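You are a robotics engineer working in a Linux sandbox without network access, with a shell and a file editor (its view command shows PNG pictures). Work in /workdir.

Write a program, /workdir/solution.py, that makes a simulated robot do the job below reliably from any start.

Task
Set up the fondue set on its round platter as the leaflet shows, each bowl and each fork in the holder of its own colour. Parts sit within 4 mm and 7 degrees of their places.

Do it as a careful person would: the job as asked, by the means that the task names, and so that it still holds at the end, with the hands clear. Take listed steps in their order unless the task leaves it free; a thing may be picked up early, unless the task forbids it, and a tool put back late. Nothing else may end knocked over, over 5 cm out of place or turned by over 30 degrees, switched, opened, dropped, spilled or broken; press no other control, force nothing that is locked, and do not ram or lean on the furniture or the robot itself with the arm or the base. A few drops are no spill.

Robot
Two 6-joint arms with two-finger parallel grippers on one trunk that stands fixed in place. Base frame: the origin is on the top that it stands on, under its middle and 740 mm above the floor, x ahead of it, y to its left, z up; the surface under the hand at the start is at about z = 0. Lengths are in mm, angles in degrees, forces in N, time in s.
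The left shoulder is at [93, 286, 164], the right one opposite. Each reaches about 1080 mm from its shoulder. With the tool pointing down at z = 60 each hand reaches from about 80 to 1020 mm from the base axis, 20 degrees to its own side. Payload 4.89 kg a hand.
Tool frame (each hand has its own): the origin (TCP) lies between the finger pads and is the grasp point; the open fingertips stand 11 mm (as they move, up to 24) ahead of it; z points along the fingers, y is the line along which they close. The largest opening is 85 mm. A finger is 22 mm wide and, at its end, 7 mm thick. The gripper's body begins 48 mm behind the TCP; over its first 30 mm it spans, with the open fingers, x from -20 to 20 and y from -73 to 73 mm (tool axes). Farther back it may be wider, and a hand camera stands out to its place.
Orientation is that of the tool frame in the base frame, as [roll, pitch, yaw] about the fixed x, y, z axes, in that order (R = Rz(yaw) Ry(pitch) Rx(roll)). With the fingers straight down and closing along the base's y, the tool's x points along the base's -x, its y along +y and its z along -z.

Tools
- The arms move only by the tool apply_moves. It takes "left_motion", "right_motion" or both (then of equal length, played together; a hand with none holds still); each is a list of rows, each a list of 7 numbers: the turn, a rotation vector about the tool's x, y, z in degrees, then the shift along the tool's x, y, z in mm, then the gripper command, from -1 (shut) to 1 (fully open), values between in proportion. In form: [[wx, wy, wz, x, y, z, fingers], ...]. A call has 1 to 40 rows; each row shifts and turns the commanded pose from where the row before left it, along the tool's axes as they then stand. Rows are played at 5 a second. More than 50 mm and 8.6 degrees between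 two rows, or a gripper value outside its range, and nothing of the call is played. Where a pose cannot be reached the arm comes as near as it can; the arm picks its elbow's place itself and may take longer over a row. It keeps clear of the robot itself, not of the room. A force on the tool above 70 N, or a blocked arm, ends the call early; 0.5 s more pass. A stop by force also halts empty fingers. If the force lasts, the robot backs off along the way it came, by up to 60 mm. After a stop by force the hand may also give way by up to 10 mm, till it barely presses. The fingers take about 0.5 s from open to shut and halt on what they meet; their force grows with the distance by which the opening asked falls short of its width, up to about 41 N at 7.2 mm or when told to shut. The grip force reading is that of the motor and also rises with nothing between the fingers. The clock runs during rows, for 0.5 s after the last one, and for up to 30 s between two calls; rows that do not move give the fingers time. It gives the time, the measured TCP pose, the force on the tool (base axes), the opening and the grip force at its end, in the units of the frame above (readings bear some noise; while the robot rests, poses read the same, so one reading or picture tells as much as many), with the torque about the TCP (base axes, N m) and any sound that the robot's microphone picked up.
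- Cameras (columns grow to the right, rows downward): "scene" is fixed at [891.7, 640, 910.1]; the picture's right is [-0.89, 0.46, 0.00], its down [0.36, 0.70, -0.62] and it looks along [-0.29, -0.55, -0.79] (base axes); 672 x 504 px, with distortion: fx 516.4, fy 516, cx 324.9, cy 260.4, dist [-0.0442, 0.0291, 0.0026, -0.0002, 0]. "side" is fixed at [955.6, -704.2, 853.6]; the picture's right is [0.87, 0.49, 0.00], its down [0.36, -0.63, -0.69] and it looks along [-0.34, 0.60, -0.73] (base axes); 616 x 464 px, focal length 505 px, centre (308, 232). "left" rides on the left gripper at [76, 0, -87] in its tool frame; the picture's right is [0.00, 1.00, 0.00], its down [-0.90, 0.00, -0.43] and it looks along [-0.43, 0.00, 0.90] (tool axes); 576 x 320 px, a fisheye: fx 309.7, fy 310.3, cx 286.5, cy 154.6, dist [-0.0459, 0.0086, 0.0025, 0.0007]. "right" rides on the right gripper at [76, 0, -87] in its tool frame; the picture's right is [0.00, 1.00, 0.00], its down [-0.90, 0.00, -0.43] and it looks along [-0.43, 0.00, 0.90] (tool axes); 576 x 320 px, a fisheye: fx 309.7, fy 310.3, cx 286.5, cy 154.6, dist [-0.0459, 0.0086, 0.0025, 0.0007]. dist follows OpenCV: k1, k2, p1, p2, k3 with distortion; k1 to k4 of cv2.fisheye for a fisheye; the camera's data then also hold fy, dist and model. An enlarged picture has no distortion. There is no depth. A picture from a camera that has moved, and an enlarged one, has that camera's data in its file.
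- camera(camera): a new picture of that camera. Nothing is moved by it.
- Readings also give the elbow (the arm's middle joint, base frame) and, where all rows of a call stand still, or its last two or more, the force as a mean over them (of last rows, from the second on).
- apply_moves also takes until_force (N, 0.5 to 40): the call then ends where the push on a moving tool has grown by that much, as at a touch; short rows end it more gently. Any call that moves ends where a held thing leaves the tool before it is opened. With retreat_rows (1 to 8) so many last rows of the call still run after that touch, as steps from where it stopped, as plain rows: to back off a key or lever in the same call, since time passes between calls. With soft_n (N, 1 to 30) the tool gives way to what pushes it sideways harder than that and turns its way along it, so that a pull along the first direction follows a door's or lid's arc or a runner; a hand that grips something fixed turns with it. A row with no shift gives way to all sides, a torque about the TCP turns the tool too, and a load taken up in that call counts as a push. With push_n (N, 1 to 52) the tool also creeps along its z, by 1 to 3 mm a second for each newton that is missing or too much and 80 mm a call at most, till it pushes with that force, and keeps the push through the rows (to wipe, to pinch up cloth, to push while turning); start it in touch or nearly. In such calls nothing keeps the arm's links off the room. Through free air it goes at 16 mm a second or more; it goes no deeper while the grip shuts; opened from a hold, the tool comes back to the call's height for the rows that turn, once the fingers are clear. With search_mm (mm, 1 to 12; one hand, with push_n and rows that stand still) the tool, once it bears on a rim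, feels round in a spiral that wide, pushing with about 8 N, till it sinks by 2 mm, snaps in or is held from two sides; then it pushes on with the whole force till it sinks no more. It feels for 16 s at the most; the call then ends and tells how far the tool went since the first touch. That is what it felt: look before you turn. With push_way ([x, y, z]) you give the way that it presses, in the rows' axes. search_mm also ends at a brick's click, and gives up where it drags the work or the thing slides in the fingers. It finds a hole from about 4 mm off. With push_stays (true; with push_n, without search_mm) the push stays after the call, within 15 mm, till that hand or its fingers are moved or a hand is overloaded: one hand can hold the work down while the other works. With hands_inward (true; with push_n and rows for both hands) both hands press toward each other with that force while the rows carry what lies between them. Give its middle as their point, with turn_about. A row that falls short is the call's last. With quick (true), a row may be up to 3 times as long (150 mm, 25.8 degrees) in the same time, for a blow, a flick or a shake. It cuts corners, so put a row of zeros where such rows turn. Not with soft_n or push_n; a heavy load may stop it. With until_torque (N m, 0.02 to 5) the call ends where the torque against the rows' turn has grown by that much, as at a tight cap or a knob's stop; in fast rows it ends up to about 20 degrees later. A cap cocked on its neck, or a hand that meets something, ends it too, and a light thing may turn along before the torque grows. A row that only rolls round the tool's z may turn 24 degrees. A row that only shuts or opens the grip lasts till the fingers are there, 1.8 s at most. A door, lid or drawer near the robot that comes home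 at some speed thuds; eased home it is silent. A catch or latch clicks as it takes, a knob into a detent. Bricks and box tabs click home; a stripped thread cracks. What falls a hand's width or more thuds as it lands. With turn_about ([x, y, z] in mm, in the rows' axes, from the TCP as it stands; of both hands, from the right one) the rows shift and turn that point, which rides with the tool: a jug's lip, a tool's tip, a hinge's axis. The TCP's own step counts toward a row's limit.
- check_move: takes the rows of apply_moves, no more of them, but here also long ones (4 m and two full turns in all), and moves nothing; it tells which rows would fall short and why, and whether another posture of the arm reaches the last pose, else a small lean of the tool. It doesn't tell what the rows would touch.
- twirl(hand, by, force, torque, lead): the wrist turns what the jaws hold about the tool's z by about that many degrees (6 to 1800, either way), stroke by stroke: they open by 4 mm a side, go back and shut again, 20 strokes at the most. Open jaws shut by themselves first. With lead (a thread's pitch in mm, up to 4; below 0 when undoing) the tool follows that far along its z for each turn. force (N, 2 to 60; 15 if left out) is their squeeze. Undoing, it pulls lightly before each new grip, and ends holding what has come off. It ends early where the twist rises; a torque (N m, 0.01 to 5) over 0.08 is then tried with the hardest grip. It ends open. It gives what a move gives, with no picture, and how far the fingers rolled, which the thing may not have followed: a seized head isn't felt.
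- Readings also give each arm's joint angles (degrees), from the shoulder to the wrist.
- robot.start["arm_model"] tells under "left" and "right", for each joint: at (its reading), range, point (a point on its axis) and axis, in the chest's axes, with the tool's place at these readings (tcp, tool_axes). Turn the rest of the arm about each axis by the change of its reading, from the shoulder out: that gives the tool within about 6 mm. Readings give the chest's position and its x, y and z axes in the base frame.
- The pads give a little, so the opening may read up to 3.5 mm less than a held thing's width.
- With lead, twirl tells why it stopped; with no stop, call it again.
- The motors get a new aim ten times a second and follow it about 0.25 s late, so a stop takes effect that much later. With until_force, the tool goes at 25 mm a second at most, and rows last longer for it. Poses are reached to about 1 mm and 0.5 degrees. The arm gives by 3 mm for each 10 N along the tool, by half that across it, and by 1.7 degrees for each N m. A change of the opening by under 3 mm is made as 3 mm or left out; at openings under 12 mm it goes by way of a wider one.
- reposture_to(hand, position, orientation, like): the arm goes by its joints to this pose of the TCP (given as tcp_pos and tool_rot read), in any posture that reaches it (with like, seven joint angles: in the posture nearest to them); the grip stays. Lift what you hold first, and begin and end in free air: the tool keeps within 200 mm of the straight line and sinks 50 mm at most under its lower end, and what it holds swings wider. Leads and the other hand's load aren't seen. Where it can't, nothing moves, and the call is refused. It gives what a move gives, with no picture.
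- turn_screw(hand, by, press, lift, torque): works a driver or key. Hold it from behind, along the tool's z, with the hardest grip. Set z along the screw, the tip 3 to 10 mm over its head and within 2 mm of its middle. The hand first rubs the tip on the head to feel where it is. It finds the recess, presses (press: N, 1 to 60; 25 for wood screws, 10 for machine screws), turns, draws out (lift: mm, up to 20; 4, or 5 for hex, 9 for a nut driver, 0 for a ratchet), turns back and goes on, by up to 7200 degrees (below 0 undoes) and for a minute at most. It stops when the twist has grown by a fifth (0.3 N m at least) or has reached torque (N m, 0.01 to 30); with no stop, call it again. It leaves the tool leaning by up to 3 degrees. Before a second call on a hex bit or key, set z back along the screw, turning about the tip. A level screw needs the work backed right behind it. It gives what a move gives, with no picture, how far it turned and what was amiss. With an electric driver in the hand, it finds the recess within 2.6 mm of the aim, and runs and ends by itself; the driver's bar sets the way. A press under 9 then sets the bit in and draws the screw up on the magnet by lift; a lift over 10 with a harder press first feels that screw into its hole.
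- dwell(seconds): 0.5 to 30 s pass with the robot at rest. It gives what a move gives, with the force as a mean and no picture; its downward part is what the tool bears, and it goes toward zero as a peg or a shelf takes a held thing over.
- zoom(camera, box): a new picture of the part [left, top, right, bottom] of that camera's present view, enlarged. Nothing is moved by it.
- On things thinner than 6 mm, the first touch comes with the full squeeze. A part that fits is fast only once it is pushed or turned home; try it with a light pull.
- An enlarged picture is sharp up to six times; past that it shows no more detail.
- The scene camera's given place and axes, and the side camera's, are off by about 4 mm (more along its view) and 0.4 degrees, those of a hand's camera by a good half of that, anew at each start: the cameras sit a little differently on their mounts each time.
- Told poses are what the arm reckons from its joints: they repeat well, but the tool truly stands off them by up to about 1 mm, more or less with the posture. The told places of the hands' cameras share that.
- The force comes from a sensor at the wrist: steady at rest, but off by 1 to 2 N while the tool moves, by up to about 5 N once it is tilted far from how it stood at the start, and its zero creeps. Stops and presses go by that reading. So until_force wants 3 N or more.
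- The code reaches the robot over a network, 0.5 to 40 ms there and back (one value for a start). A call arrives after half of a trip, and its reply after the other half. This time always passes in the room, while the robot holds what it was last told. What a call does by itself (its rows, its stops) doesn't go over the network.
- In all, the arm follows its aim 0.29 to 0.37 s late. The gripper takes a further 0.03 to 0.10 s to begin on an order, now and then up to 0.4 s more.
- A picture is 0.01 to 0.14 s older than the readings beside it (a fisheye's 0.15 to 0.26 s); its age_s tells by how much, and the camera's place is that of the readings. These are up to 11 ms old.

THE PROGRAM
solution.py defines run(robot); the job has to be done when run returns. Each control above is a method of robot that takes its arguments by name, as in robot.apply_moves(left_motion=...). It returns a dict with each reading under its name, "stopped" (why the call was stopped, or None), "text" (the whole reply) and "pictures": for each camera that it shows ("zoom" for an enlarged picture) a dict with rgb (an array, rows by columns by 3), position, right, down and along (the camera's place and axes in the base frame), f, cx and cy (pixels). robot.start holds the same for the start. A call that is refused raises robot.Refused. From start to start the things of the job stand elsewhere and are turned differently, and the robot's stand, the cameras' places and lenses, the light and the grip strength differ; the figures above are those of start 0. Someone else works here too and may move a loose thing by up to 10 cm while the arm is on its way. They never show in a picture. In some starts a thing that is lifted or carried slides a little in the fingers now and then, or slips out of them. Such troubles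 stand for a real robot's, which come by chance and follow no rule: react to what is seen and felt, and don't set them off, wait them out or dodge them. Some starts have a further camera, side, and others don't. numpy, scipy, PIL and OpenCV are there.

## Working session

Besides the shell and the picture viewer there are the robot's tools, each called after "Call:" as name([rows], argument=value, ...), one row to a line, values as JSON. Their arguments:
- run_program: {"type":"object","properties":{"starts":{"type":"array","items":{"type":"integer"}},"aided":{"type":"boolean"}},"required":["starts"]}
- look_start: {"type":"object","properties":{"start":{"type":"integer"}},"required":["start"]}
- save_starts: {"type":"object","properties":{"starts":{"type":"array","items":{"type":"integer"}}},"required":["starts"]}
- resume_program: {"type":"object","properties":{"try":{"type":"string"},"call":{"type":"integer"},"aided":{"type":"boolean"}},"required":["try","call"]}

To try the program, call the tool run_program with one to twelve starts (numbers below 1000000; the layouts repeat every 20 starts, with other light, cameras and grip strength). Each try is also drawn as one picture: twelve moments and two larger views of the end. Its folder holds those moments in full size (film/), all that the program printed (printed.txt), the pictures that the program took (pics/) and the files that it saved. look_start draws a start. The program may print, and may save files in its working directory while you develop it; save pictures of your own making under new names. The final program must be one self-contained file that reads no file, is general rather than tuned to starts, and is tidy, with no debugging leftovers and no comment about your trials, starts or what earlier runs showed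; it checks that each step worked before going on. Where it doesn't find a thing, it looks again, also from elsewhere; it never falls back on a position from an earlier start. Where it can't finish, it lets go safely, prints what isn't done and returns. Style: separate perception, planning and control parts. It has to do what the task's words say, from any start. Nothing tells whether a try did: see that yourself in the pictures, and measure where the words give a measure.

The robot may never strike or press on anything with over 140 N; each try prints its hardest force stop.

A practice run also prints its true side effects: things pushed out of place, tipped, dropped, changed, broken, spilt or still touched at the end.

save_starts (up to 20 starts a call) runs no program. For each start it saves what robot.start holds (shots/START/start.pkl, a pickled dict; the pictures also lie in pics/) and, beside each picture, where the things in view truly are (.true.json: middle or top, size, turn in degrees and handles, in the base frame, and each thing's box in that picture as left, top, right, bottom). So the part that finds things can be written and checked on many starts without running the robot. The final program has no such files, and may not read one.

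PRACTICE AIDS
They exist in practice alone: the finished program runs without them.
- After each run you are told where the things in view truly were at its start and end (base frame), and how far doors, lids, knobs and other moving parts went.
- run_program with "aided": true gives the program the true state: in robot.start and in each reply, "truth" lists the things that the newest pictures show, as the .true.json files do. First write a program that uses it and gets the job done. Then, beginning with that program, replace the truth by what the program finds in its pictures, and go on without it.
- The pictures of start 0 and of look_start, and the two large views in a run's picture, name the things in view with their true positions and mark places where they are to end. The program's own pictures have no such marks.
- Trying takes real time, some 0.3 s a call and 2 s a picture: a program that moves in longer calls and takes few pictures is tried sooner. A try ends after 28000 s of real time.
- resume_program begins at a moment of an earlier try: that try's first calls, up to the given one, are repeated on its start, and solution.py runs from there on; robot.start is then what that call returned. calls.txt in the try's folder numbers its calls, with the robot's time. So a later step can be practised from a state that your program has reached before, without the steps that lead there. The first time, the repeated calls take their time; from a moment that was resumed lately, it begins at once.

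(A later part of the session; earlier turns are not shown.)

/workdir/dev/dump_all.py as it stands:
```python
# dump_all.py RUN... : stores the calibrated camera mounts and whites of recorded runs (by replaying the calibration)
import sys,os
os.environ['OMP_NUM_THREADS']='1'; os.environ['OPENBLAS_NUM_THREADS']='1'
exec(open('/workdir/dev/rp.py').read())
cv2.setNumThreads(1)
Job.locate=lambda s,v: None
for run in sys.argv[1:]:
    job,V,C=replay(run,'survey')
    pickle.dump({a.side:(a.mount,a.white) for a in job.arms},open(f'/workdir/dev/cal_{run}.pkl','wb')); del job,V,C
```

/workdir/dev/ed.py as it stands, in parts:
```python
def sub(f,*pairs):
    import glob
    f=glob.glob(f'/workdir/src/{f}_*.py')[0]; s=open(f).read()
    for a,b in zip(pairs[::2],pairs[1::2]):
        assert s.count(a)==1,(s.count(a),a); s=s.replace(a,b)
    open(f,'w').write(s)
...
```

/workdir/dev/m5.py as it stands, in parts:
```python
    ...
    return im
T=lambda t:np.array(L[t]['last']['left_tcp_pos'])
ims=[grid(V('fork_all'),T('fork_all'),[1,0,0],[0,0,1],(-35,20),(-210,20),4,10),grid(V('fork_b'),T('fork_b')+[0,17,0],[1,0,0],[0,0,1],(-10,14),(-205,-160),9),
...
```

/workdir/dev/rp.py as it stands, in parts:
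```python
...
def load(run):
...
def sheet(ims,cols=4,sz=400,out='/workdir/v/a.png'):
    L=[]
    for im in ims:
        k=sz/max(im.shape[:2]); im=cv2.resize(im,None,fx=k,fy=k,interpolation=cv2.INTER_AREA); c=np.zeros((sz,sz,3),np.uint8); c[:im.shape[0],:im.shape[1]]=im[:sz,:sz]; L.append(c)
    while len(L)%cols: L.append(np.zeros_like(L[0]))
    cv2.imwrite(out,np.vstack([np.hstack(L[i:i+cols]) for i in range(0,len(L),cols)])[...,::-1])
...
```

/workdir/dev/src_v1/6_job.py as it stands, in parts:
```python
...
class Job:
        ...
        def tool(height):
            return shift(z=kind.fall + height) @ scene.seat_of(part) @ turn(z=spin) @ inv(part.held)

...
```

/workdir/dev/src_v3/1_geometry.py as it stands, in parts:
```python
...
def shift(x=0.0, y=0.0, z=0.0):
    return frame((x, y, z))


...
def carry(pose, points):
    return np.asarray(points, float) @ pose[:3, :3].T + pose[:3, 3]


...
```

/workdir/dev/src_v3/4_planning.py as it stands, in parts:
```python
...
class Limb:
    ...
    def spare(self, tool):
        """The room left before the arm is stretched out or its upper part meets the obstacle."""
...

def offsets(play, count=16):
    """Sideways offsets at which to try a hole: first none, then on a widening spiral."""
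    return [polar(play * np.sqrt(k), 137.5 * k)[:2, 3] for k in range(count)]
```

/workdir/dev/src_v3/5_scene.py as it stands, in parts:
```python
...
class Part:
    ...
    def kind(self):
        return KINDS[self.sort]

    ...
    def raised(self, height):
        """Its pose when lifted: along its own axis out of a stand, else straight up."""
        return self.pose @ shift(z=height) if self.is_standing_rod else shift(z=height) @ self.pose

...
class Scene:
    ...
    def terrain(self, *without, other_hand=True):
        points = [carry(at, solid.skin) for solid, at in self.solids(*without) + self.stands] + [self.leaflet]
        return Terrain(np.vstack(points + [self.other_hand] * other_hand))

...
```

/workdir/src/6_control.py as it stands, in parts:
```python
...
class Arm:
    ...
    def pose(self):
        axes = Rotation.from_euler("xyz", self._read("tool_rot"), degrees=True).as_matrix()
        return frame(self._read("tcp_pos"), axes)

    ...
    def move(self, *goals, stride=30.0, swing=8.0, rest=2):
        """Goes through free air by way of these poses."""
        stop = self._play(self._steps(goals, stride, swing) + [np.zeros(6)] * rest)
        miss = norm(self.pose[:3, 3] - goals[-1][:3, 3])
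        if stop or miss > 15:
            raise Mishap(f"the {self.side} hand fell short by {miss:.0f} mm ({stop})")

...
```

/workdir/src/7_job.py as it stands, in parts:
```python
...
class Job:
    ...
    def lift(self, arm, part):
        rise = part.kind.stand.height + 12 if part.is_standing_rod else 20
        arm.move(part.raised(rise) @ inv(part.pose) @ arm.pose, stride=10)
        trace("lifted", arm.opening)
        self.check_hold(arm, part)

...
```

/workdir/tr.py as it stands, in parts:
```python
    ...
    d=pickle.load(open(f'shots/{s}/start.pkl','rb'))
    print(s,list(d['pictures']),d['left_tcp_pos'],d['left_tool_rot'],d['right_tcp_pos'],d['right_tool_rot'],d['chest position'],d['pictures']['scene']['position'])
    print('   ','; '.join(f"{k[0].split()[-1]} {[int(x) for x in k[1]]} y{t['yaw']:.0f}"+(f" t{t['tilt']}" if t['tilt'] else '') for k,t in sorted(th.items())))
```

```bash
cd /workdir && cat src/6_*.py; sed -n 1,200p src/7_*.py
```

```text
# =============================================================================
# Control: moving a hand, feeling with it, taking pictures
# =============================================================================

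class Mishap(Exception):
    """A step did not go as planned."""


class OutOfReach(Mishap):
    """A move was not begun because the arm has no room for it."""


class Arm:
    """One arm with its gripper and camera. All moves start from the measured pose."""

    def __init__(self, robot, side):
        self.robot, self.side = robot, side
        self.reading = robot.start
        self.sign = 1 if side == "left" else -1
        self.limb = Limb(robot.start["arm_model"][side]["point"][0][:2])
        self.asked, self.parked, self.white = WIDEST, False, (200, 200, 200)
        self.held = self.origin = None      # the held part's pose in the tool frame, and where it was taken from
        self.lens = robot.start["pictures"][side]
        self.mount = inv(self.pose) @ camera_pose(self.lens)

    def _read(self, name):
        return np.array(self.reading[f"{self.side}_{name}"], float)

    @property
    def pose(self):
        axes = Rotation.from_euler("xyz", self._read("tool_rot"), degrees=True).as_matrix()
        return frame(self._read("tcp_pos"), axes)

    @property
    def opening(self):
        return float(self._read("grip_width"))

    def holds(self, width):
        """Whether the fingers are shut on something of this width."""
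        return abs(self.opening - width + 1) < 3.5 and self.opening > self.asked + 0.8

    def _play(self, steps, **options):
        """Plays steps (turn and shift); returns why they were stopped, if they were."""
        command = float(np.clip(2 * self.asked / WIDEST - 1, -1, 1))
        rows = [[float(value) for value in step] + [command] for step in steps]
        for first in range(0, len(rows), 40):
            motion = {f"{self.side}_motion": rows[first:first + 40]}
            try:
                self.reading = self.robot.apply_moves(**motion, **options)
            except self.robot.Refused as refusal:
                raise Mishap(f"a move was refused: {refusal}") from refusal
            if self.reading["stopped"]:
                return self.reading["stopped"]
        return None

    def _steps(self, goals, stride, swing):
        steps, now = [], self.pose
        least = min(0.0, self.limb.spare(now)) - 5
        for goal in goals:
            for pose in self.limb.way(now, goal, stride, swing):
                if self.limb.spare(pose) < least:
                    raise OutOfReach(f"the {self.side} arm has no room to get there")
                step = inv(now) @ pose
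                steps.append([*rotation_vector(step), *step[:3, 3]])
                now = pose
        return steps

    def move(self, *goals, stride=30.0, swing=8.0, rest=2):
        """Goes through free air by way of these poses."""
        stop = self._play(self._steps(goals, stride, swing) + [np.zeros(6)] * rest)
        miss = norm(self.pose[:3, 3] - goals[-1][:3, 3])
        if stop or miss > 15:
            raise Mishap(f"the {self.side} hand fell short by {miss:.0f} mm ({stop})")

    def feel(self, goal, force, stride):
        """Goes toward the goal until something pushes back; tells whether it did."""
        return bool(self._play(self._steps([goal], stride, 2.0), until_force=force))

    def probe(self, force, radius):
        """Presses down and feels round in a spiral for a hole."""
        self._play([np.zeros(6)] * 10, push_n=force, search_mm=radius, push_way=(-self.pose[2, :3]).tolist())

    def rest(self, rows=3):
        self._play([np.zeros(6)] * rows)

    def set_fingers(self, opening, rows=3):
        self.asked = float(np.clip(opening, 0, WIDEST))
        self.rest(rows)

    def look(self, points=None):
        """An enlarged picture that takes in these points, or the middle of the view."""
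        height, width = self.lens["rgb"].shape[:2]
        low, high = np.array([(width - height) / 2, 0]), np.array([(width + height) / 2, height])
        if points is not None:
            local = carry(inv(self.pose @ self.mount), points)
            aside = norm(local[:, :2], axis=1, keepdims=True) + 1e-6
            angle = np.arctan2(aside, local[:, 2:])
            pixels = local[:, :2] / aside * self.lens["f"] * angle * (1 + self.lens["dist"][0] * angle ** 2)
            pixels = np.clip(pixels + [self.lens["cx"], self.lens["cy"]], [60, 0], [width - 60, height])
            size = np.clip(np.ptp(pixels, axis=0).max(), 96, [width - 120, height])
            low = np.clip((pixels.min(0) + pixels.max(0) - size) / 2, 0, [width, height] - size)
            high = low + size
        picture = self.robot.zoom(camera=self.side, box=[int(v) for v in (*low, *high)])["pictures"]["zoom"]
        return View(picture, self.pose, self.mount, self.opening, self.white)



# =============================================================================
# The job
# =============================================================================

class Job:
    """Finds the parts, fits them one by one in the leaflet's order, and checks each step."""
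    SWEEP = ((520, 410, 20), (400, 410, 25), (400, 150, 25), (520, 150, 20), (630, 150, 12), (630, 410, 12))
    SWEEP_SHIFTS = ((0, 0), (-30, 50), (-15, -45))
    TRIES = 6

    def __init__(self, robot):
        self.arms = [Arm(robot, side) for side in ("left", "right")]
        self.scene = Scene()
        self.sweep_shifts = cycle(self.SWEEP_SHIFTS)

    # ---- getting about

    def other(self, arm):
        return self.arms[arm is self.arms[0]]

    def rise(self, arm):
        arm.move(shift(z=max(0, 330 - arm.pose[2, 3])) @ arm.pose, rest=0)

    def park(self, arm):
        if not arm.parked:
            self.rise(arm)
            arm.move(camera_at(450, 480 * arm.sign, 470), rest=0)
            arm.parked = True

    def take_turn(self, arm):
        self.park(self.other(arm))
        arm.parked = False

    def travel(self, arm, goal, terrain, part=None):
        load = carry(arm.held, part.kind.hull) if part else np.zeros((0, 3))
        arm.move(*route(terrain, arm.limb, arm.pose, goal, max(arm.opening, arm.asked), load))

    # ---- looking round

    def sweep(self):
        """Views from above of the whole table, as a list for each arm; each sweep looks from other places."""
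        views, (ahead, aside) = {}, next(self.sweep_shifts)
        for arm in self.arms:
            self.take_turn(arm)
            self.rise(arm)
            arm.asked, views[arm] = WIDEST, []
            for x, y, pitch in self.SWEEP:
                with suppress(OutOfReach):
                    arm.move(camera_at(x + ahead, (y + aside) * arm.sign, 470, pitch=pitch))
                    views[arm].append(arm.look())
        return views

    def calibrate(self, arm, sweep):
        """Finds where the hand's camera really sits, from views of the platter with the hand turned."""
        self.take_turn(arm)
        arm.white = white_of(sweep)
        x, y = self.scene.platter[:2, 3]
        for height in (260, 280):
            views = []
            for tool in [camera_at(x - 40, y, height + 160, pitch=18)] + [
                    shift(x, y, height) @ turn(z=yaw) @ DOWN @ shift(50, aside)
                    for yaw, aside in ((-90, 0), (0, -90), (0, 90), (90, 0))]:
                arm.move(tool)
                views.append(arm.look())
            solved = hand_eye(views, self.scene.platter)
            if solved:
                arm.mount, self.scene.platter = solved
                for view in sweep + views:
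                    view.mount, view.white = arm.mount, arm.white
                trace("calibrated", arm.side, pt(arm.mount), pt(solved[1]))
                return views
        raise Mishap(f"the {arm.side} camera could not be calibrated")

    def survey(self):
        """The first look round: finds the platter, calibrates the cameras on it, and finds all else."""
        scene, sweeps = self.scene, self.sweep()
        views = sum(sweeps.values(), [])
        scene.platter = find_platter(Overview(views))
        if scene.platter is None:
            raise Mishap("the platter was not found")
        for arm in self.arms:
            close = self.calibrate(arm, sweeps[arm])
        scene.parts = parts_list(holder_colours(close, scene.platter, RING_PLACES, 27.2, 6),
                                 holder_colours(close, scene.platter, TUBE_PLACES, 8.7, 60))
        scene.parts[-5:] = sorted(scene.parts[-5:], key=lambda part: scene.seat_of(part)[1, 3])
        del close
        self.locate(views)

    def take_stock(self):
        """Looks round again and brings the whole scene up to date."""
        scene, views = self.scene, sum(self.sweep().values(), [])
        found = fit(views, scene.assembly(), scene.platter, (10, 10, 0, 0, 0, 4))
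        trace("stock", pt(found.pose), found.score)
        platter = found.pose if found.score > 0.2 else find_platter(Overview(views))
        if platter is None:
            raise Mishap("the platter was not found")
        scene.platter = platter
        self.locate(views)

    def look_round(self):
        """Looks over the table, again and from other places as long as something is not found."""
        for _ in self.SWEEP_SHIFTS:
            try:
                self.take_stock() if self.scene.parts else self.survey()
            except Mishap as mishap:
                print(f"Looking round: {mishap}")
                continue
            if all(part.pose is not None for part in self.scene.parts):
                return

    def locate(self, views):
        """Notes where the leaflet and the loose parts are, and which fitted parts have left their places."""
        scene, overview = self.scene, Overview(views)
        leaflet = find_leaflet(views, scene.platter)
        if leaflet:
            scene.leaflet = leaflet_points(leaflet.pose, 1.5)
            for arm in self.arms:
                arm.limb.obstacle = leaflet_points(leaflet.pose, 15)
        loose = [part for part in scene.parts if not part.fitted]
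        for part in loose:
            part.pose = None
        for part in sorted(loose, key=lambda part: (part.sort == "cup", -part.kind.radius)):
            found = self.spot(overview, part)
            scene.note_loose(part, found and found.pose)
        for part in reversed(scene.parts):
            if part.fitted and not (part.cover and part.cover.fitted):
                self.recheck(overview, part)

    def recheck(self, overview, part):
        """Takes a fitted part as loose again if it does not show in its place but clearly somewhere else."""
        kind, scene, lean = part.kind, self.scene, 8 * bool(part.kind.lean)
        there = fit(overview.views, kind.model, scene.pose_of(part), (2, 2, 1, lean, lean, 0), scene.solids(part),
                    count=1000)
        trace("  there?", part.name, there.score, len(there.scores))
        if there.score < 0.23:
            found = self.spot(overview, part)
            if found and found.merit > 0.7 and apart(found.pose, scene.pose_of(part)) > 8:
                scene.note_loose(part, found.pose)
            elif there.scores and there.score < 0.1 and not found:
                scene.note_loose(part, None)

    def spot(self, overview, part):
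        """The fit of a loose part, if the overview shows it; places where it proved not to be count less."""
        scene, kind = self.scene, part.kind

        def merit(found):
            return found.merit - 0.1 * sum(apart(found.pose, pose) < 30 for pose in part.missed_at)

        def vacant(on_platter=None):
            return lambda place: scene.is_vacant(place, part) and on_platter in (None, scene.is_on_platter(place))

        searches = [lambda: find_parts(overview, kind, part.paint, vacant(False), (0.0, MAT_TOP))]
        if part.left_at is not None:
            searches.append(lambda: [find_near(overview.views, kind, part.paint, part.left_at, scene.solids(part))])
        if kind.bar:
            searches.append(lambda: find_lying(overview, kind, part.paint, vacant(), scene.solids(part)))
        else:
            searches.append(lambda: find_parts(overview, kind, part.paint, vacant(True), (PLATTER_TOP + 3,)))
        fits = []
        for look in searches:
            if max(map(merit, fits), default=0) < 0.9:
                fits += [found for found in look() if found.score > 0.2 and found.paint > 0.45]
        trace("  spot", part.name, *[x for f in sorted(fits, key=merit)[:-3:-1] for x in (pt(f.pose), f.score, f.paint)])
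        return max(fits, key=merit, default=None)

    # ---- taking a part up

    def plan_grip(self, arm, part, planned=None):
        scene, kind = self.scene, part.kind
        source, target = scene.terrain(part), scene.terrain(part, part.holder, other_hand=False)
        seat, poses = (None, kind.poses_alike(part.pose)) if part.is_lying_rod else (scene.seat_of(part), [part.pose])
        grip, cost, part.pose = min(((*choose_grip(source, target, arm.limb, kind, pose, seat, planned), pose)
                                     for pose in poses), key=lambda choice: choice[1])
        if grip is None:
            raise Mishap("there is no room to take hold of it")
        trace("grip", part.name, pt(part.pose @ grip @ DOWN), cost)
        return grip

    def inspect(self, arm, part, grip):
        """Looks at a loose part from the side and from over its grip, and ends hovering there."""
        kind, terrain, others = part.kind, self.scene.terrain(), self.scene.solids(part)
        views = []
        for tool in viewpoints(terrain, arm.limb, part.pose, kind, part.raised(kind.clearance) @ grip, arm.asked):
            self.travel(arm, tool, terrain)
            views.append(arm.look(surroundings(kind, part.pose, 12)))
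        found = close_fit(views, kind, part.pose, others)
        trace("inspect", part.name, pt(found.pose), np.array(found.scores) * 100, painted(views, part.paint, found.pose))
        if len(found.scores) < 2 or min(found.scores) < 0.2:
            part.missed_at.append(part.pose)
            raise Mishap("it is not where it was seen")
        self.scene.note_loose(part, found.pose)

    def approach(self, arm, part):
        """Comes to hover over a loose part, looks at it closely, and returns the grip for it."""
        arm.asked = min(WIDEST, part.kind.width + APPROACH)
        grip = self.plan_grip(arm, part)
        for _ in range(3):
            self.inspect(arm, part, grip)
            planned, grip = grip, self.plan_grip(arm, part, grip)
```

```bash
cd /workdir && sed -n 200,420p src/7_*.py
```

```text
            planned, grip = grip, self.plan_grip(arm, part, grip)
            if np.array_equal(planned, grip):
                break
        return planned

    def grasp(self, arm, part, grip):
        """Goes down round the part, shuts the fingers, and notes its pose in them."""
        kind, tool = part.kind, part.pose @ grip
        arm.move(part.raised(kind.clearance - 14) @ grip)
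        touched = arm.feel(tool, 6, 5)
        trace("at grip", touched, (inv(tool) @ arm.pose)[:3, 3])
        if touched and norm(arm.pose[:3, 3] - tool[:3, 3]) > 3:
            raise Mishap("the fingers met something on the way down")
        view = arm.look(surroundings(kind, part.pose, 8))
        found = fit([view], kind.shown(part.pose), part.pose, (3, 3, 2, 1, 1, 2 * bool(kind.period)),
                    self.scene.solids(part), (0, 0, kind.tips), count=1000)
        trace("  confirm", pt(inv(part.pose) @ found.pose), found.score, painted([view], part.paint, found.pose))
        if found.score < 0.22:
            raise Mishap("it is no longer between the fingers")
        arm.held, arm.origin = squeezed(inv(arm.pose) @ part.pose, grip), part.pose
        arm.set_fingers(kind.width - 12, 4)
        self.check_hold(arm, part)

    def lift(self, arm, part):
        rise = part.kind.stand.height + 12 if part.is_standing_rod else 20
        arm.move(part.raised(rise) @ inv(part.pose) @ arm.pose, stride=10)
        trace("lifted", arm.opening)
        self.check_hold(arm, part)

    def check_hold(self, arm, part):
        if not arm.holds(part.kind.width):
            raise Mishap("the fingers do not hold it")

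    def hand_over(self, giver, part):
        """Holds a rod that was lying upright, lets the other hand take it from above, and returns that arm."""
        scene, taker = self.scene, self.other(giver)
        terrain = scene.terrain(part)
        self.travel(giver, meeting_pose(terrain, giver.limb, taker.limb, giver.held, part.kind.hull), terrain, part)
        self.check_hold(giver, part)
        part.pose, taker.parked = giver.pose @ giver.held, False
        trace("presented", pt(part.pose), giver.pose[:3, 3])
        with scene.keeping_off(hand_bulk(giver.pose, giver.opening)):
            self.grasp(taker, part, self.approach(taker, part))
        taker.origin, giver.held = part.stood_at, None
        giver.set_fingers(45)
        giver.move(giver.pose @ shift(z=-70), stride=15)
        self.travel(giver, camera_at(450, 480 * giver.sign, 470), terrain)
        giver.parked = True
        return taker

    # ---- setting a part down

    def see_held(self, arm, part, goal):
        """Looks at the held part over its goal and updates its pose in the fingers, which it may have slid in."""
        self.check_hold(arm, part)
        views = [arm.look(np.vstack([surroundings(part.kind, pose, 10) for pose in (arm.pose @ arm.held, goal)])),
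                 arm.look()]
        arm.held = held_pose(views, part.kind, arm.held)
        return views

    def see_platter(self, views, part, pose):
        """Updates the poses of the platter and the part's holder from views that show the part at this pose."""
        scene, hiding = self.scene, placed(part.kind.model, pose)
        found = fit(views, scene.assembly(part), scene.platter, (6, 6, 3, 0, 0, 3), hiding)
        trace("  platter", pt(found.pose), np.array(found.scores) * 100)
        if found.score < 0.2:
            raise Mishap("the platter is not where it was seen")
        scene.platter = found.pose
        if part.holder:
            found = fit(views, part.holder.kind.model, scene.pose_of(part.holder), (2.5, 2.5, 0, 0, 0, 0),
                        scene.solids(part, part.holder) + hiding, count=500)
            trace("  holder", (found.pose - scene.platter)[:2, 3], found.score)
            if found.score > 0.25:
                scene.note_fitted(part.holder, found.pose)

    def lower(self, arm, part, goal):
        """Lowers the held part by touch and tells whether it went home; if not, lifts it again."""
        kind, tool = part.kind, goal @ inv(arm.held)

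        def gap():
            return arm.pose[2, 3] - tool[2, 3]

        arm.move(shift(z=kind.depth + 4) @ tool, stride=10)
        touched = arm.feel(tool if kind.fall else shift(z=-8) @ tool, 5, 1.5)
        trace("    gap", touched, (arm.pose - tool)[:3, 3])
        if kind.firm and gap() > SEATED:
            arm.probe(10, 4)
            trace("    probed", (arm.pose - tool)[:3, 3])
        self.check_hold(arm, part)
        if gap() <= SEATED and (touched or kind.fall):
            return True
        arm.move(shift(z=kind.depth + HOVER - gap()) @ arm.pose, stride=10)
        return False

    def lean(self, arm, part):
        """Leans a fork outward against its holder; let go upright, it would topple into a steeper lean."""
        foot = frame((arm.pose @ arm.held)[:3, 3]) @ turn(z=heading(arm.pose))
        outward = np.sign(foot[:2, 0] @ (foot - self.scene.platter)[:2, 3])
        leant = foot @ shift(outward * part.kind.play, 0, 0.5) @ turn(y=outward * part.kind.lean)
        arm.move(shift(z=0.5) @ arm.pose, leant @ inv(foot) @ arm.pose, stride=2)

    def seat(self, arm, part):
        """Carries the part to its holder, lowers it until it is home, and lets go."""
        scene, kind = self.scene, part.kind
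        spin, cost = choose_spin(scene.terrain(part, part.holder), arm.limb, kind, scene.seat_of(part), arm.held)

        def goal(height=0.0):
            return shift(z=kind.fall + height) @ scene.seat_of(part) @ turn(z=spin)

        trace("seat", pt(goal() @ inv(arm.held) @ DOWN), cost)
        self.travel(arm, goal(kind.depth + HOVER) @ inv(arm.held), scene.terrain(part), part)
        for offset in offsets(kind.play, 5 if kind.firm else 18):
            views = self.see_held(arm, part, goal())
            self.see_platter(views, part, arm.pose @ arm.held)
            if not kind.period:
                spin = heading(inv(scene.seat_of(part)) @ arm.pose @ arm.held)
            if self.lower(arm, part, shift(*offset) @ goal()):
                if kind.lean:
                    self.lean(arm, part)
                part.left_at = goal(-kind.fall)
                return self.let_go(arm, part)
        raise Mishap("it does not go into its holder")

    def let_go(self, arm, part):
        kind, arm.held = part.kind, None
        arm.set_fingers(max(arm.asked, max(arm.opening, kind.width) + RELEASE))
        arm.move(shift(z=kind.clearance + 5) @ arm.pose, stride=15)

    def verify(self, arm, part):
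        """Looks whether the part that was let go sits in its place."""
        scene, kind, part.pose = self.scene, part.kind, None
        place = inv(scene.platter) @ part.left_at
        arm.set_fingers(WIDEST)
        views = [arm.look(), arm.look(surroundings(kind, part.left_at, 14))]
        self.see_platter(views, part, part.left_at)
        found = seated_fit(views[1], kind, part.paint, scene.platter @ place, scene.solids())
        if found is None:
            raise Mishap("it does not sit in its place")
        scene.note_fitted(part, found.pose)

    def put_back(self, arm, part):
        """Sets a held part down where it was taken from."""
        if arm.origin is None:
            raise Mishap("there is no place to put it back")
        part.pose, kind = arm.origin, part.kind
        goal = part.left_at = part.home()
        rise = kind.stand.height + 12 if part.is_standing_rod else 20
        self.travel(arm, shift(z=rise) @ goal @ inv(arm.held), self.scene.terrain(part), part)
        for offset in offsets(kind.play) if part.is_standing_rod else ():
            self.see_held(arm, part, goal)
            if self.lower(arm, part, shift(*offset) @ goal):
                return
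        arm.feel(shift(z=-15) @ goal @ inv(arm.held), 5, 2)

    def free_hand(self, arm, part):
        """After a mishap: sets down what the hand holds, opens it and draws it back."""
        arm.rest()
        if arm.held is not None and arm.holds(part.kind.width):
            try:
                self.take_turn(arm)
                self.put_back(arm, part)
            except Mishap:
                if arm.holds(part.kind.width):
                    arm.feel(shift(z=-(arm.pose @ arm.held)[2, 3] - 5) @ arm.pose, 5, 4)
        self.let_go(arm, part)

    # ---- the whole

    def install(self, part):
        """One try at fitting a part; it ends with the part seen in its place, or with a mishap."""
        if part.pose is None:
            raise Mishap("it was not found")
        arm = min(self.arms, key=lambda arm: norm(part.pose[:2, 3] - arm.limb.base))
        self.take_turn(arm)
        grip = self.approach(arm, part)
        if self.scene.is_seated(part, part.pose):
            return self.scene.note_fitted(part, part.pose)
        self.grasp(arm, part, grip)
        self.lift(arm, part)
        if part.is_lying_rod:
            arm = self.hand_over(arm, part)
        self.seat(arm, part)
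        self.verify(arm, part)

    def assemble(self):
        """Fits the parts in order. After each mishap, and at the end, everything is looked over again."""
        tries = Counter()
        while missing := [part for part in self.scene.parts if not part.fitted]:
            part = missing[0]
            tries[part] += 1
            if tries[part] > self.TRIES:
                return
            try:
                self.install(part)
            except Mishap as mishap:
                print(f"{part.name}: {mishap}")
                trace("MISHAP", part.name, mishap)
                for arm in sorted(self.arms, key=lambda arm: arm.held is not None):
                    with suppress(Mishap):
                        if not arm.parked:
                            self.free_hand(arm, part)
            if not part.fitted or len(missing) == 1:
                self.look_round()

    def run(self):
        self.look_round()
        self.assemble()
        for arm in self.arms:
            with suppress(Mishap):
                self.park(arm)
        missing = [part.name for part in self.scene.parts if not part.fitted]
        if missing or not self.scene.parts:
            print("Not done:", ", ".join(missing) or "everything")
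        else:
            print("The fondue set is complete.")


def run(robot):
    Job(robot).run()
```

```bash
cd /workdir && cat dev/rp.py dev/hl.py dev/res.py dev/ed.py dev/t.sh dev/truth.py build.py dev/wrap.py; ls runs | tail -20
```

```text
# offline helpers: loads src into this namespace, reads recorded runs, draws overlays
import glob,pickle,sys,time
_fs=sorted(glob.glob('/workdir/src/[1-7]*.py'))
for _f in _fs: exec(compile(open(_f).read(),_f,'exec'))
View.rgb=property(lambda s: np.clip(s.image,0,255).astype(np.uint8))
np.set_printoptions(precision=2,suppress=True,linewidth=200)
def trace(*a): print(*[round(float(x),2) if isinstance(x,(float,np.floating)) else x for x in a])
def pt(T): return '(%.1f %.1f %.1f h%.1f t%.1f)' % (*T[:3, 3], heading(T), tilt(T))
def load(run):
    d=f'/workdir/runs/{run}' if not run.startswith('/') else run
    f=open(glob.glob(d+'/**/calls.pkl',recursive=True)[0],'rb'); out=[]
    while True:
        try: n,kw,rep=pickle.load(f)
        except Exception: break
        for p in rep.get('pictures',{}).values(): p['rgb']=cv2.imdecode(p['rgb'],1)
        out.append((n,kw,rep))
    return out
class Fake:
    class Refused(Exception): pass
    def __init__(s,calls): s.start=calls[0][2]; s.calls=calls; s.n=0
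    def __getattr__(s,name):
        def call(**kw):
            s.n+=1
            if s.n>=len(s.calls) or s.calls[s.n][0]!=name: raise SystemExit(f'diverged at {s.n}')
            return s.calls[s.n][2]
        return call
def views(calls):
    arms={h:Arm(Fake(calls),h) for h in('left','right')}; V={}
    for i,(n,kw,rep) in enumerate(calls):
        if n=='apply_moves':
            for h in arms:
                if h+'_motion' in kw: arms[h].reading=rep
        if n=='zoom':
            p=rep['pictures']['zoom']; a=arms.get(kw['camera'])
            V[i]=View(p,a.pose,a.mount,a.opening) if a else View(p,camera_pose(p),np.eye(4)); V[i].side=kw['camera']
    return V
def draw(v,items=(),tag='',mask=False):
    im=v.rgb.copy()
    if mask: im[v.free<.5]//=2; im[v.free<.5]+=np.uint8([0,0,90])
    for m,T in items:
        o=Outline(v,m,T)
        if len(o.points):
            for u in o.pixels(T[None])[0]: cv2.circle(im,(int(u[0]*16),int(u[1]*16)),14,(0,255,255),-1,cv2.LINE_AA,4)
    cv2.putText(im,str(tag),(3,16),0,.55,(255,255,0),2); return im
def sheet(ims,cols=4,sz=400,out='/workdir/v/a.png'):
    L=[]
    for im in ims:
        k=sz/max(im.shape[:2]); im=cv2.resize(im,None,fx=k,fy=k,interpolation=cv2.INTER_AREA); c=np.zeros((sz,sz,3),np.uint8); c[:im.shape[0],:im.shape[1]]=im[:sz,:sz]; L.append(c)
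    while len(L)%cols: L.append(np.zeros_like(L[0]))
    cv2.imwrite(out,np.vstack([np.hstack(L[i:i+cols]) for i in range(0,len(L),cols)])[...,::-1])
def replay(run,until=None):
    """replays the job on a recording; returns job, views (all looks in order, with .n), calls"""
    C=load(run); rb=Fake(C); job=Job(rb); V={}
    old=Arm.look
    def look(s,*a,**k):
        v=old(s,*a,**k); v.n=rb.n; v.side=s.side; V[rb.n]=v; return v
    Arm.look=look
    try: (getattr(job,until) if until else job.run)()
    except (SystemExit,Exception) as e: print('replay ended:',repr(e))
    Arm.look=old
    return job,V,C
def cal_views(run):
    """views with calibrated mounts and white, without replaying the job"""
    C=load(run); V=views(C); ks=[k for k in V if V[k].side!='scene']; S=[V[k] for k in ks[:12]]
    pl=find_platter(Overview(S,(230,-620),(820,620))); P={}
    for h,a,b in(('left',0,12),('right',6,17)):
        m,P[h]=hand_eye([V[k] for k in ks[b:b+5]],pl); w=white_of(S[a:a+6])
        for v in V.values():
            if v.side==h: v.mount=m; v.white=w
    return V,P,C
exec(open('/workdir/dev/rp.py').read())
def mkview(d):
    v=View.__new__(View); v.image=d['rgb'].astype(np.float32); v.size=np.array(v.image.shape[1::-1]); v.focal=d['f']; v.centre=d['c']
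    v.tool,v.mount,v.opening,v.white=d['tool'],d['mount'],d['opening'],d['white']; v._fields={}; v._paints={}; return v
def held(sort=None):
    for f in sorted(glob.glob('/workdir/dev/held_*.pkl')):
        for d in pickle.load(open(f,'rb')):
            if sort in(None,d['sort']): d['run']=f.split('held_')[1][:-4]; d['views']=[mkview(v) for v in d['views']]; yield d
import re
def rviews(run,ks=None):
    """calibrated views of a recording (needs dev/dump_all.py)"""
    C=load(run); cal=pickle.load(open(f'/workdir/dev/cal_{run}.pkl','rb')); arms={h:Arm(Fake(C),h) for h in cal}; V={}
    for i,(n,kw,rep) in enumerate(C):
        if n=='apply_moves':
            for h in arms:
                if h+'_motion' in kw: arms[h].reading=rep
        if n=='zoom' and (ks is None or i in ks):
            p=rep['pictures']['zoom']; a=arms[kw['camera']]; m,w=cal[a.side]
            V[i]=View(p,a.pose,m,a.opening,w); V[i].side=a.side
    return V
def tr(run,pat):
    """(call, pose, line) of trace lines that match"""
    out=[]
    for l in open(f'/workdir/runs/{run}/trace.txt'):
        if re.search(pat,l):
            m=re.search(r'\((\S+) (\S+) (\S+) h(\S+) t',l); x=[float(a) for a in m.groups()] if m else [0]*4
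            out.append((int(l[1:].split()[0]),shift(*x[:3])@turn(z=x[3]),l.strip()))
    return out
def truth_at(run,n,name,_c={}):
    if run not in _c:
        f=open(f'/workdir/runs/{run}/calls.pkl','rb'); L=[]
        while True:
            try: r=pickle.load(f)[2]
            except Exception: break
            T=r.get('truth') or []; L.append(T.get('things',[]) if isinstance(T,dict) else T)
        _c[run]=L
    for k in range(n,-1,-1):
        t=[t for t in _c[run][k] if name in t['name']]
        if t: return t


# resumes in the middle of a job: RUN = recording whose calibration is used, DONE = number of fitted parts, PL = platter (x, y, heading)
def prepare(robot):
    import pickle
    s = pickle.load(open(f'/workdir/runs/{RUN}/calls.pkl', 'rb'))[2]
    for p in s['pictures'].values(): p['rgb'] = cv2.imdecode(p['rgb'], 1)
    s.update({k: v for k, v in robot.start.items() if k != 'pictures'}); robot.start = s
    job = Job(robot); cal = pickle.load(open(f'/workdir/dev/cal_{RUN}.pkl', 'rb')); sc = job.scene
    for a in job.arms: a.mount, a.white = cal[a.side]; a.asked = a.opening
    sc.platter = shift(*PL[:2]) @ turn(z=PL[2])
    sc.parts = parts_list(['red', 'yellow', 'green', 'blue', 'purple'], ['green', 'blue', 'purple', 'red', 'yellow'])
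    sc.parts[-5:] = sorted(sc.parts[-5:], key=lambda part: sc.seat_of(part)[1, 3])
    for p in sc.parts[:DONE]: p.pose, p.fitted = p.seat, True
    return job
def run(robot):
    job = prepare(robot)
    if 'UPTO' in globals(): job.assemble = (lambda f: lambda: (job.scene.parts.__delitem__(slice(UPTO, None)), f()))(job.assemble)
    job.run()
def sub(f,*pairs):
    import glob
    f=glob.glob(f'/workdir/src/{f}_*.py')[0]; s=open(f).read()
    for a,b in zip(pairs[::2],pairs[1::2]):
        assert s.count(a)==1,(s.count(a),a); s=s.replace(a,b)
    open(f,'w').write(s)
def between(f,a,b,new):
    import glob
    f=glob.glob(f'/workdir/src/{f}_*.py')[0]; s=open(f).read(); assert s.count(a)==1,(s.count(a),a); i=s.index(a); j=s.index(b,i) if b else len(s)
    open(f,'w').write(s[:i]+new+s[j:])
#!/bin/bash
# t.sh run [from-call]
cat /workdir/runs/$1/trace.txt | sed 's/^\[\([0-9]*\) t[0-9]*\]/\1/' | awk -v a=${2:-0} -v b=${3:-99999} '($1+0>=a && $1+0<=b) || $1+0==0' | cut -c1-${W:-140}
# truth.py run [from] [to] : prints every change of the true state in an aided recording
import sys; exec(open('/workdir/dev/rp.py').read())
C=load(sys.argv[1]); a=int(sys.argv[2]) if len(sys.argv)>2 else 0; b=int(sys.argv[3]) if len(sys.argv)>3 else 9999
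last=set()
for i,(n,kw,r) in enumerate(C):
    T=r.get('truth') or []
    if isinstance(T,dict): T=T.get('things',[])
    now={(t['name'].split()[-1],tuple(int(x) for x in t['centre']),int(t['tilt'])) for t in T}
    new=[t for t in sorted(now) if not any(t[0]==u[0] and norm(np.subtract(t[1],u[1]))<1.5 and abs(t[2]-u[2])<2 for u in last)]
    if new and a<=i<=b: print(i,'; '.join(f'{t[0]} {t[1]} t{t[2]}' for t in new))
    last|=now
# build.py [final] [extra.py [NAME=VALUE...]]: joins src/*.py into solution.py; without "final" keeps trace() lines and adds the recorder
import sys,glob,re
files=sorted(glob.glob('/workdir/src/[1-7]*.py'))+[a for a in sys.argv[1:] if a.endswith('.py')]
s=''.join(open(f).read() for f in files)+''.join('\n'+a+'\n' for a in sys.argv[1:] if '=' in a)
if 'final' in sys.argv: s=''.join(l for l in s.splitlines(True) if not re.match(r'\s*trace\(',l))
else: s+=open('/workdir/dev/wrap.py').read()
open('/workdir/solution.py','w').write(s); compile(s,'solution.py','exec'); print(len(s.splitlines()),'lines')


# ---- development wrapper (records every call) ----
import pickle as _pk, traceback as _tb, time as _time
class _Rec:
    def __init__(s, robot):
        s._r = robot; s.start = robot.start; s.Refused = robot.Refused; s._f = open('calls.pkl', 'wb'); s.n = 0; s.t = 0
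        s._put('start', {}, robot.start)
    def _put(s, name, kw, rep):
        rep = dict(rep)
        if 'pictures' in rep: rep['pictures'] = {k: dict(v, rgb=cv2.imencode('.png', np.asarray(v['rgb']))[1]) for k, v in rep['pictures'].items()}
        _pk.dump((name, kw, rep), s._f); s._f.flush()
    def __getattr__(s, name):
        def call(**kw):
            rep = getattr(s._r, name)(**kw); s.n += 1; s.t = rep.get('time', s.t); s._put(name, kw, rep); return rep
        return call
_REC = [None]
def trace(*a):
    np.set_printoptions(precision=1, suppress=True, linewidth=200)
    print(f'[{_REC[0].n} t{_REC[0].t:.0f}]', *[round(float(x), 2) if isinstance(x, (float, np.floating)) else x for x in a], file=_LOG, flush=True)
def pt(T): return '(%.1f %.1f %.1f h%.1f t%.1f)' % (*T[:3, 3], heading(T), tilt(T))
_run = run
def run(robot):
    global _LOG
    _LOG = open('trace.txt', 'w')
    _REC[0] = _Rec(robot); t0 = _time.process_time()
    try: _run(_REC[0])
    except Exception: _tb.print_exc(); _tb.print_exc(file=_LOG)
    print('calls', _REC[0].n, 'sim', _REC[0].t, 'cpu', round(_time.process_time() - t0))
014_start9
015_start7
016_start7
017_start7
018_start7
019_start7
020_start7
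021_start0
021_start11
021_start12
021_start3
021_start7
021_start9
022_start1
022_start11
022_start12
022_start2
022_start4
022_start5
023_start1
```

```bash
cd /workdir && W=220 sh dev/t.sh 023_start1 | head -90; ls runs/023_start1 runs/023_start1/pics | head -40
```

```text
30 stock (530.7 4.4 0.0 h0.1 t0.0) 0.33
30   spot green fork (570.5 47.6 55.1 h-33.6 t103.0) 0.38 1.0 (248.5 568.2 7.6 h0.0 t0.0) 0.3 0.72
30   spot purple fork (676.1 440.6 8.2 h-0.0 t0.0) 0.42 0.99
30   spot blue fork (600.4 441.1 6.9 h-0.0 t0.0) 0.43 0.99
30   there? red fork 0.39 4
30   there? yellow fork 0.38 3
30   there? guard 0.34 6
30   there? purple bowl 0.44 5
30   there? blue bowl 0.48 4
30   there? green bowl 0.44 4
30   there? yellow bowl 0.52 4
30   there? red bowl 0.43 4
32 grip green fork (696.8 -36.4 40.9 h-18.0 t13.0) 52.71
36 inspect green fork (570.4 48.1 49.9 h-34.1 t102.0) [33.9 37.8] 0.97
36 grip green fork (696.2 -37.1 38.3 h-18.4 t12.0) 47.73
38 at grip False [0.2 0.3 0.1]
39   confirm (0.1 -0.0 0.2 h-0.0 t0.0) 0.34 0.98
41 lifted 12.2
42 presented (586.6 119.6 103.6 h-29.6 t0.6) [567.6 130.2 254.2]
42 grip green fork (584.8 120.4 300.2 h0.4 t0.6) 2.72
46 inspect green fork (603.0 126.0 105.5 h-29.5 t5.2) [ 6.9 18.6] 0.0
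46 MISHAP green fork it is not where it was seen
55 grip green fork (696.2 -37.1 38.3 h-18.4 t12.0) 52.73
59 inspect green fork (570.3 48.3 48.8 h-34.0 t101.7) [37.9 36.7] 0.98
59 grip green fork (696.3 -36.6 38.0 h-18.3 t11.7) 47.59
61 at grip False [ 0.3 -0.7 -1. ]
62   confirm (-0.1 -0.3 0.2 h0.0 t0.1) 0.34 0.98
64 lifted 12.2
65 presented (587.5 119.5 104.8 h-29.3 t0.3) [569.7 130.1 255.8]
65 grip green fork (586.6 117.6 301.6 h45.7 t9.8) 4.73
69 inspect green fork (606.5 117.0 105.2 h-29.3 t3.1) [5.1 3.8] 0.0
69 MISHAP green fork it is not where it was seen
79 grip green fork (696.3 -36.6 38.0 h-18.3 t11.7) 52.59
83 inspect green fork (570.6 47.9 48.1 h-34.0 t101.7) [35.  36.5] 0.98
83 grip green fork (696.6 -37.2 37.4 h-18.3 t11.7) 46.96
85 at grip False [-0.2  0.6 -0.1]
86   confirm (1.0 0.4 -1.0 h0.1 t0.1) 0.36 0.96
88 lifted 12.2
89 presented (586.5 120.4 104.0 h-29.4 t0.2) [569.3 130.3 255.1]
89 grip green fork (587.3 120.2 300.6 h0.6 t0.2) 3.67
93 inspect green fork (607.1 130.5 104.8 h-29.3 t6.6) [ 7.4 17.1] 0.0
93 MISHAP green fork it is not where it was seen
102 grip green fork (696.6 -37.2 37.4 h-18.3 t11.7) 51.96
106 inspect green fork (569.4 49.0 49.6 h-34.1 t102.1) [37.7 35.9] 0.98
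106 grip green fork (695.2 -36.3 37.8 h-18.5 t12.1) 49.22
108 at grip False [-0.3 -1.3 -1. ]
109   confirm (0.1 -0.2 0.1 h0.0 t0.0) 0.35 0.98
111 lifted 12.2
112 presented (588.1 119.6 104.8 h-29.4 t0.1) [569.7 129.9 256.4]
112 grip green fork (588.4 119.4 301.3 h0.6 t0.1) 3.55
116 inspect green fork (607.0 131.9 105.3 h-29.3 t6.8) [ 8.3 15.8] 0.0
116 MISHAP green fork it is not where it was seen
125 grip green fork (695.2 -36.3 37.8 h-18.5 t12.1) 54.22
129 inspect green fork (569.1 49.9 50.2 h-34.6 t102.3) [37.9 36. ] 0.97
129 grip green fork (694.1 -36.4 38.1 h-19.0 t12.3) 49.94
131 at grip False [-0.1  0.7 -0.5]
132   confirm (0.6 0.4 -1.0 h0.0 t0.0) 0.36 0.96
134 lifted 12.2
135 presented (589.1 119.9 103.4 h-29.5 t0.4) [570.1 130.7 254.2]
135 grip green fork (588.0 120.6 300.0 h45.5 t0.4) 3.15
139 inspect green fork (619.2 131.9 108.0 h-29.2 t7.4) [ 2.5 11.1] 0.0
139 MISHAP green fork it is not where it was seen
148 grip green fork (694.1 -36.4 38.1 h-19.0 t12.3) 54.94
152 inspect green fork (571.8 49.5 53.3 h-34.8 t102.9) [38.9 38.4] 0.98
152 grip green fork (696.4 -37.0 39.3 h-19.2 t12.9) 48.21
154 at grip False [-0.   0.1 -0.4]
155   confirm (0.5 -0.6 -0.0 h0.2 t0.2) 0.31 0.98
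157 lifted 12.2
158 presented (586.8 120.1 102.7 h-29.6 t0.3) [568.9 131.1 253.7]
158 grip green fork (587.0 121.1 299.3 h30.4 t0.3) 3.82
162 inspect green fork (619.8 146.0 108.8 h-29.3 t9.0) [7.3 1.2] 0.0
162 MISHAP green fork it is not where it was seen
runs/023_start1:
calls.pkl
calls.txt
film
film.png
pics
printed.txt
solution.py
trace.txt

runs/023_start1/pics:
549_zoom.json
549_zoom.png
551_zoom.json
551_zoom.png
553_zoom.json
553_zoom.png
555_zoom.json
555_zoom.png
557_zoom.json
557_zoom.png
559_zoom.json
559_zoom.png
564_zoom.json
564_zoom.png
566_zoom.json
566_zoom.png
568_zoom.json
568_zoom.png
570_zoom.json
570_zoom.png
572_zoom.json
572_zoom.png
574_zoom.json
574_zoom.png
579_zoom.json
579_zoom.png
581_zoom.json
581_zoom.png
584_zoom.json
```

```bash
cd /workdir && cp dev/cal_022_start1.pkl dev/cal_023_start1.pkl && cat > /tmp/a.py <<'E'
exec(open('/workdir/dev/hl.py').read())
C=load('023_start1')
import pickle
cal=pickle.load(open('/workdir/dev/cal_023_start1.pkl','rb'))
ims=[]
for i in (39,44,46,67,69,91,93,137):
    n,kw,rep=C[i]
    if n=='zoom': ims.append(rep['pictures']['zoom']['rgb'].copy()); cv2.putText(ims[-1],str(i),(3,16),0,.55,(255,255,0),2)
sheet(ims,4,400)
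for i in (39,41,42,44,46):
    T=C[i][2].get('truth') or []
    if isinstance(T,dict): T=T['things']
    print(i,[ (t['name'],t['centre'],t['tilt']) for t in T if 'fork' in t['name']], C[i][2].get('left_tcp_pos'),C[i][2].get('left_tool_rot'),C[i][2].get('left_grip_width'))
E
python3 /tmp/a.py; cat runs/023_start1/printed.txt | tail -30
```

```text
39 [('fondue fork', [420.0, -74.0, 129.0], 6), ('fondue fork', [568.0, -124.0, 129.0], 5), ('fondue fork', [657.0, -10.0, 28.0], 102)] None None None
41 [('fondue fork', [420.0, -74.0, 129.0], 6), ('fondue fork', [568.0, -124.0, 129.0], 5), ('fondue fork', [653.0, -21.0, 48.0], 103)] [696.4, -36.6, 57.6] [176.8, -12.0, 162.1] 12.2
42 [('fondue fork', [420.0, -74.0, 129.0], 6), ('fondue fork', [568.0, -124.0, 129.0], 6), ('fondue fork', [617.0, 103.0, 232.0], 59)] [567.6, 130.2, 254.2] [15.3, 89.8, -14.2] 12.2
44 [('fondue fork', [420.0, -74.0, 129.0], 6), ('fondue fork', [568.0, -124.0, 129.0], 6), ('fondue fork', [617.0, 103.0, 232.0], 59)] None None None
46 [('fondue fork', [420.0, -74.0, 129.0], 6), ('fondue fork', [568.0, -124.0, 129.0], 6), ('fondue fork', [617.0, 103.0, 232.0], 59)] None None None
green fork: it is not where it was seen
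Looking round: the left arm has no room to get there
Looking round: the left arm has no room to get there
Looking round: the left arm has no room to get there
green fork: it is not where it was seen
Looking round: the left arm has no room to get there
Looking round: the left arm has no room to get there
Looking round: the left arm has no room to get there
green fork: it is not where it was seen
Looking round: the left arm has no room to get there
Looking round: the left arm has no room to get there
Looking round: the left arm has no room to get there
green fork: it is not where it was seen
Looking round: the left arm has no room to get there
Looking round: the left arm has no room to get there
Looking round: the left arm has no room to get there
green fork: it is not where it was seen
Looking round: the left arm has no room to get there
Looking round: the left arm has no room to get there
Looking round: the left arm has no room to get there
green fork: it is not where it was seen
Looking round: the left arm has no room to get there
Looking round: the left arm has no room to get there
Looking round: the left arm has no room to get there
Not done: green fork, purple fork, blue fork
calls 171 sim 1415.0 cpu 38
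```

View /workdir/v/a.png

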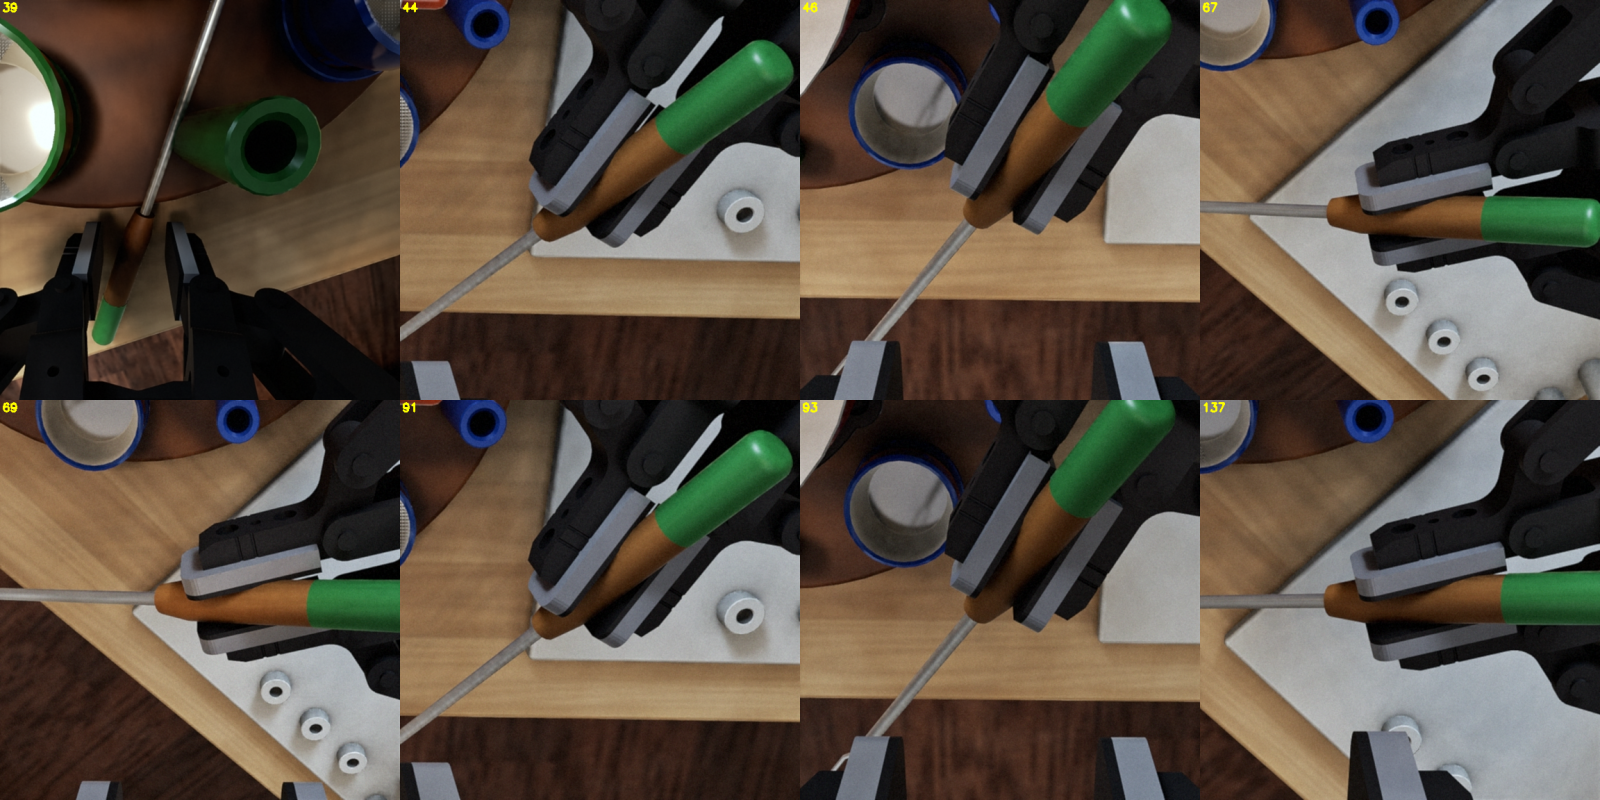

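```bash
cd /workdir && cat > /tmp/e.py <<'E'
exec(open('/workdir/dev/ed.py').read())
sub(4,'''def offsets(play, count=16):''','''def way_out(terrain, pose, hull):
    """The level shift along a lying rod that brings its foot out from under what is over it."""
    along = pose[:2, 2] / norm(pose[:2, 2])
    length = min(range(0, 130, 10), key=lambda d: terrain.lift(carry(shift(*d * along) @ pose, hull), 8) + 0.3 * d)
    return shift(*length * along)


def way_up(limb, tool, height):
    """The pose over this one at travelling height, drawn toward the shoulder as far as the arm needs."""
    inward = (limb.base - tool[:2, 3]) / norm(limb.base - tool[:2, 3])
    poses = [shift(*back * inward, max(0, height - tool[2, 3])) @ tool for back in range(0, 200, 10)]
    return max(poses, key=lambda pose: min(limb.spare(pose), 15))


def offsets(play, count=16):''')
sub(7,'''        arm.move(shift(z=max(0, 330 - arm.pose[2, 3])) @ arm.pose, rest=0)''','''        arm.move(way_up(arm.limb, arm.pose, 330), rest=0)''',
'''        arm.move(part.raised(rise) @ inv(part.pose) @ arm.pose, stride=10)
''','''        arm.move(part.raised(rise) @ inv(part.pose) @ arm.pose, stride=10)
        if part.is_lying_rod:
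            arm.move(way_out(self.scene.terrain(part), arm.pose @ arm.held, part.kind.hull) @ arm.pose, stride=10)
''',
'''        arm = min(self.arms, key=lambda arm: norm(part.pose[:2, 3] - arm.limb.base))''',
'''        arm = min(self.arms, key=lambda arm: norm(carry(part.pose, (0, 0, part.kind.tips))[:2] - arm.limb.base))''')
E
python3 /tmp/e.py && cat > /tmp/a.py <<'E'
exec(open('/workdir/dev/hl.py').read())
C=load('023_start1')
for i in range(46,57):
    n,kw,rep=C[i]
    print(i,n,list(kw)[:2],[len(v) for v in kw.values() if isinstance(v,list)],rep.get('left_tcp_pos'),rep.get('left_tool_rot'),rep.get('right_tcp_pos'),rep.get('stopped'))
E
python3 /tmp/a.py; python3 build.py dev/res.py "RUN='022_start1'" DONE=16 "PL=(530,5,0)" UPTO=17
```

```text
46 zoom ['camera', 'box'] [4] None None None None
47 apply_moves ['right_motion'] [3] [567.6, 130.2, 254.2] [15.4, 89.8, -14.1] [584.8, 120.5, 366.6] None
48 apply_moves ['right_motion'] [3] [567.6, 130.1, 254.2] [15.4, 89.8, -14.1] [584.8, 120.4, 366.6] None
49 apply_moves ['left_motion'] [3] [567.6, 130.1, 254.2] [15.4, 89.8, -14.1] [584.8, 120.4, 366.6] None
50 apply_moves ['right_motion'] [1] [567.6, 130.1, 254.2] [15.5, 89.8, -14.1] [584.8, 120.4, 366.6] None
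51 apply_moves ['right_motion'] [21] [567.6, 130.0, 254.2] [16.0, 89.8, -13.5] [480.0, -480.3, 358.2] None
52 apply_moves ['left_motion'] [28] [696.4, -37.0, 58.1] [-179.9, -12.5, 146.0] [480.2, -480.0, 358.1] None
53 apply_moves ['left_motion', 'until_force'] [18] [696.2, -36.7, 41.2] [-179.9, -12.4, 146.0] [480.2, -480.0, 358.1] stopped in row 11 (left hand): the force on the tool changed by as much as was asked; the commanded pose now lies on the row's line, as far along as the tool got
54 apply_moves ['left_motion'] [3] [696.2, -36.7, 41.2] [-179.9, -12.4, 146.0] [480.2, -480.0, 358.1] None
55 apply_moves ['left_motion'] [7] [696.1, -36.8, 112.1] [-179.9, -12.4, 146.0] [480.2, -480.0, 358.1] None
56 apply_moves ['left_motion'] [11] [678.0, 40.6, 146.1] [176.8, -11.6, 162.0] [480.2, -480.0, 358.1] None
1843 lines
```

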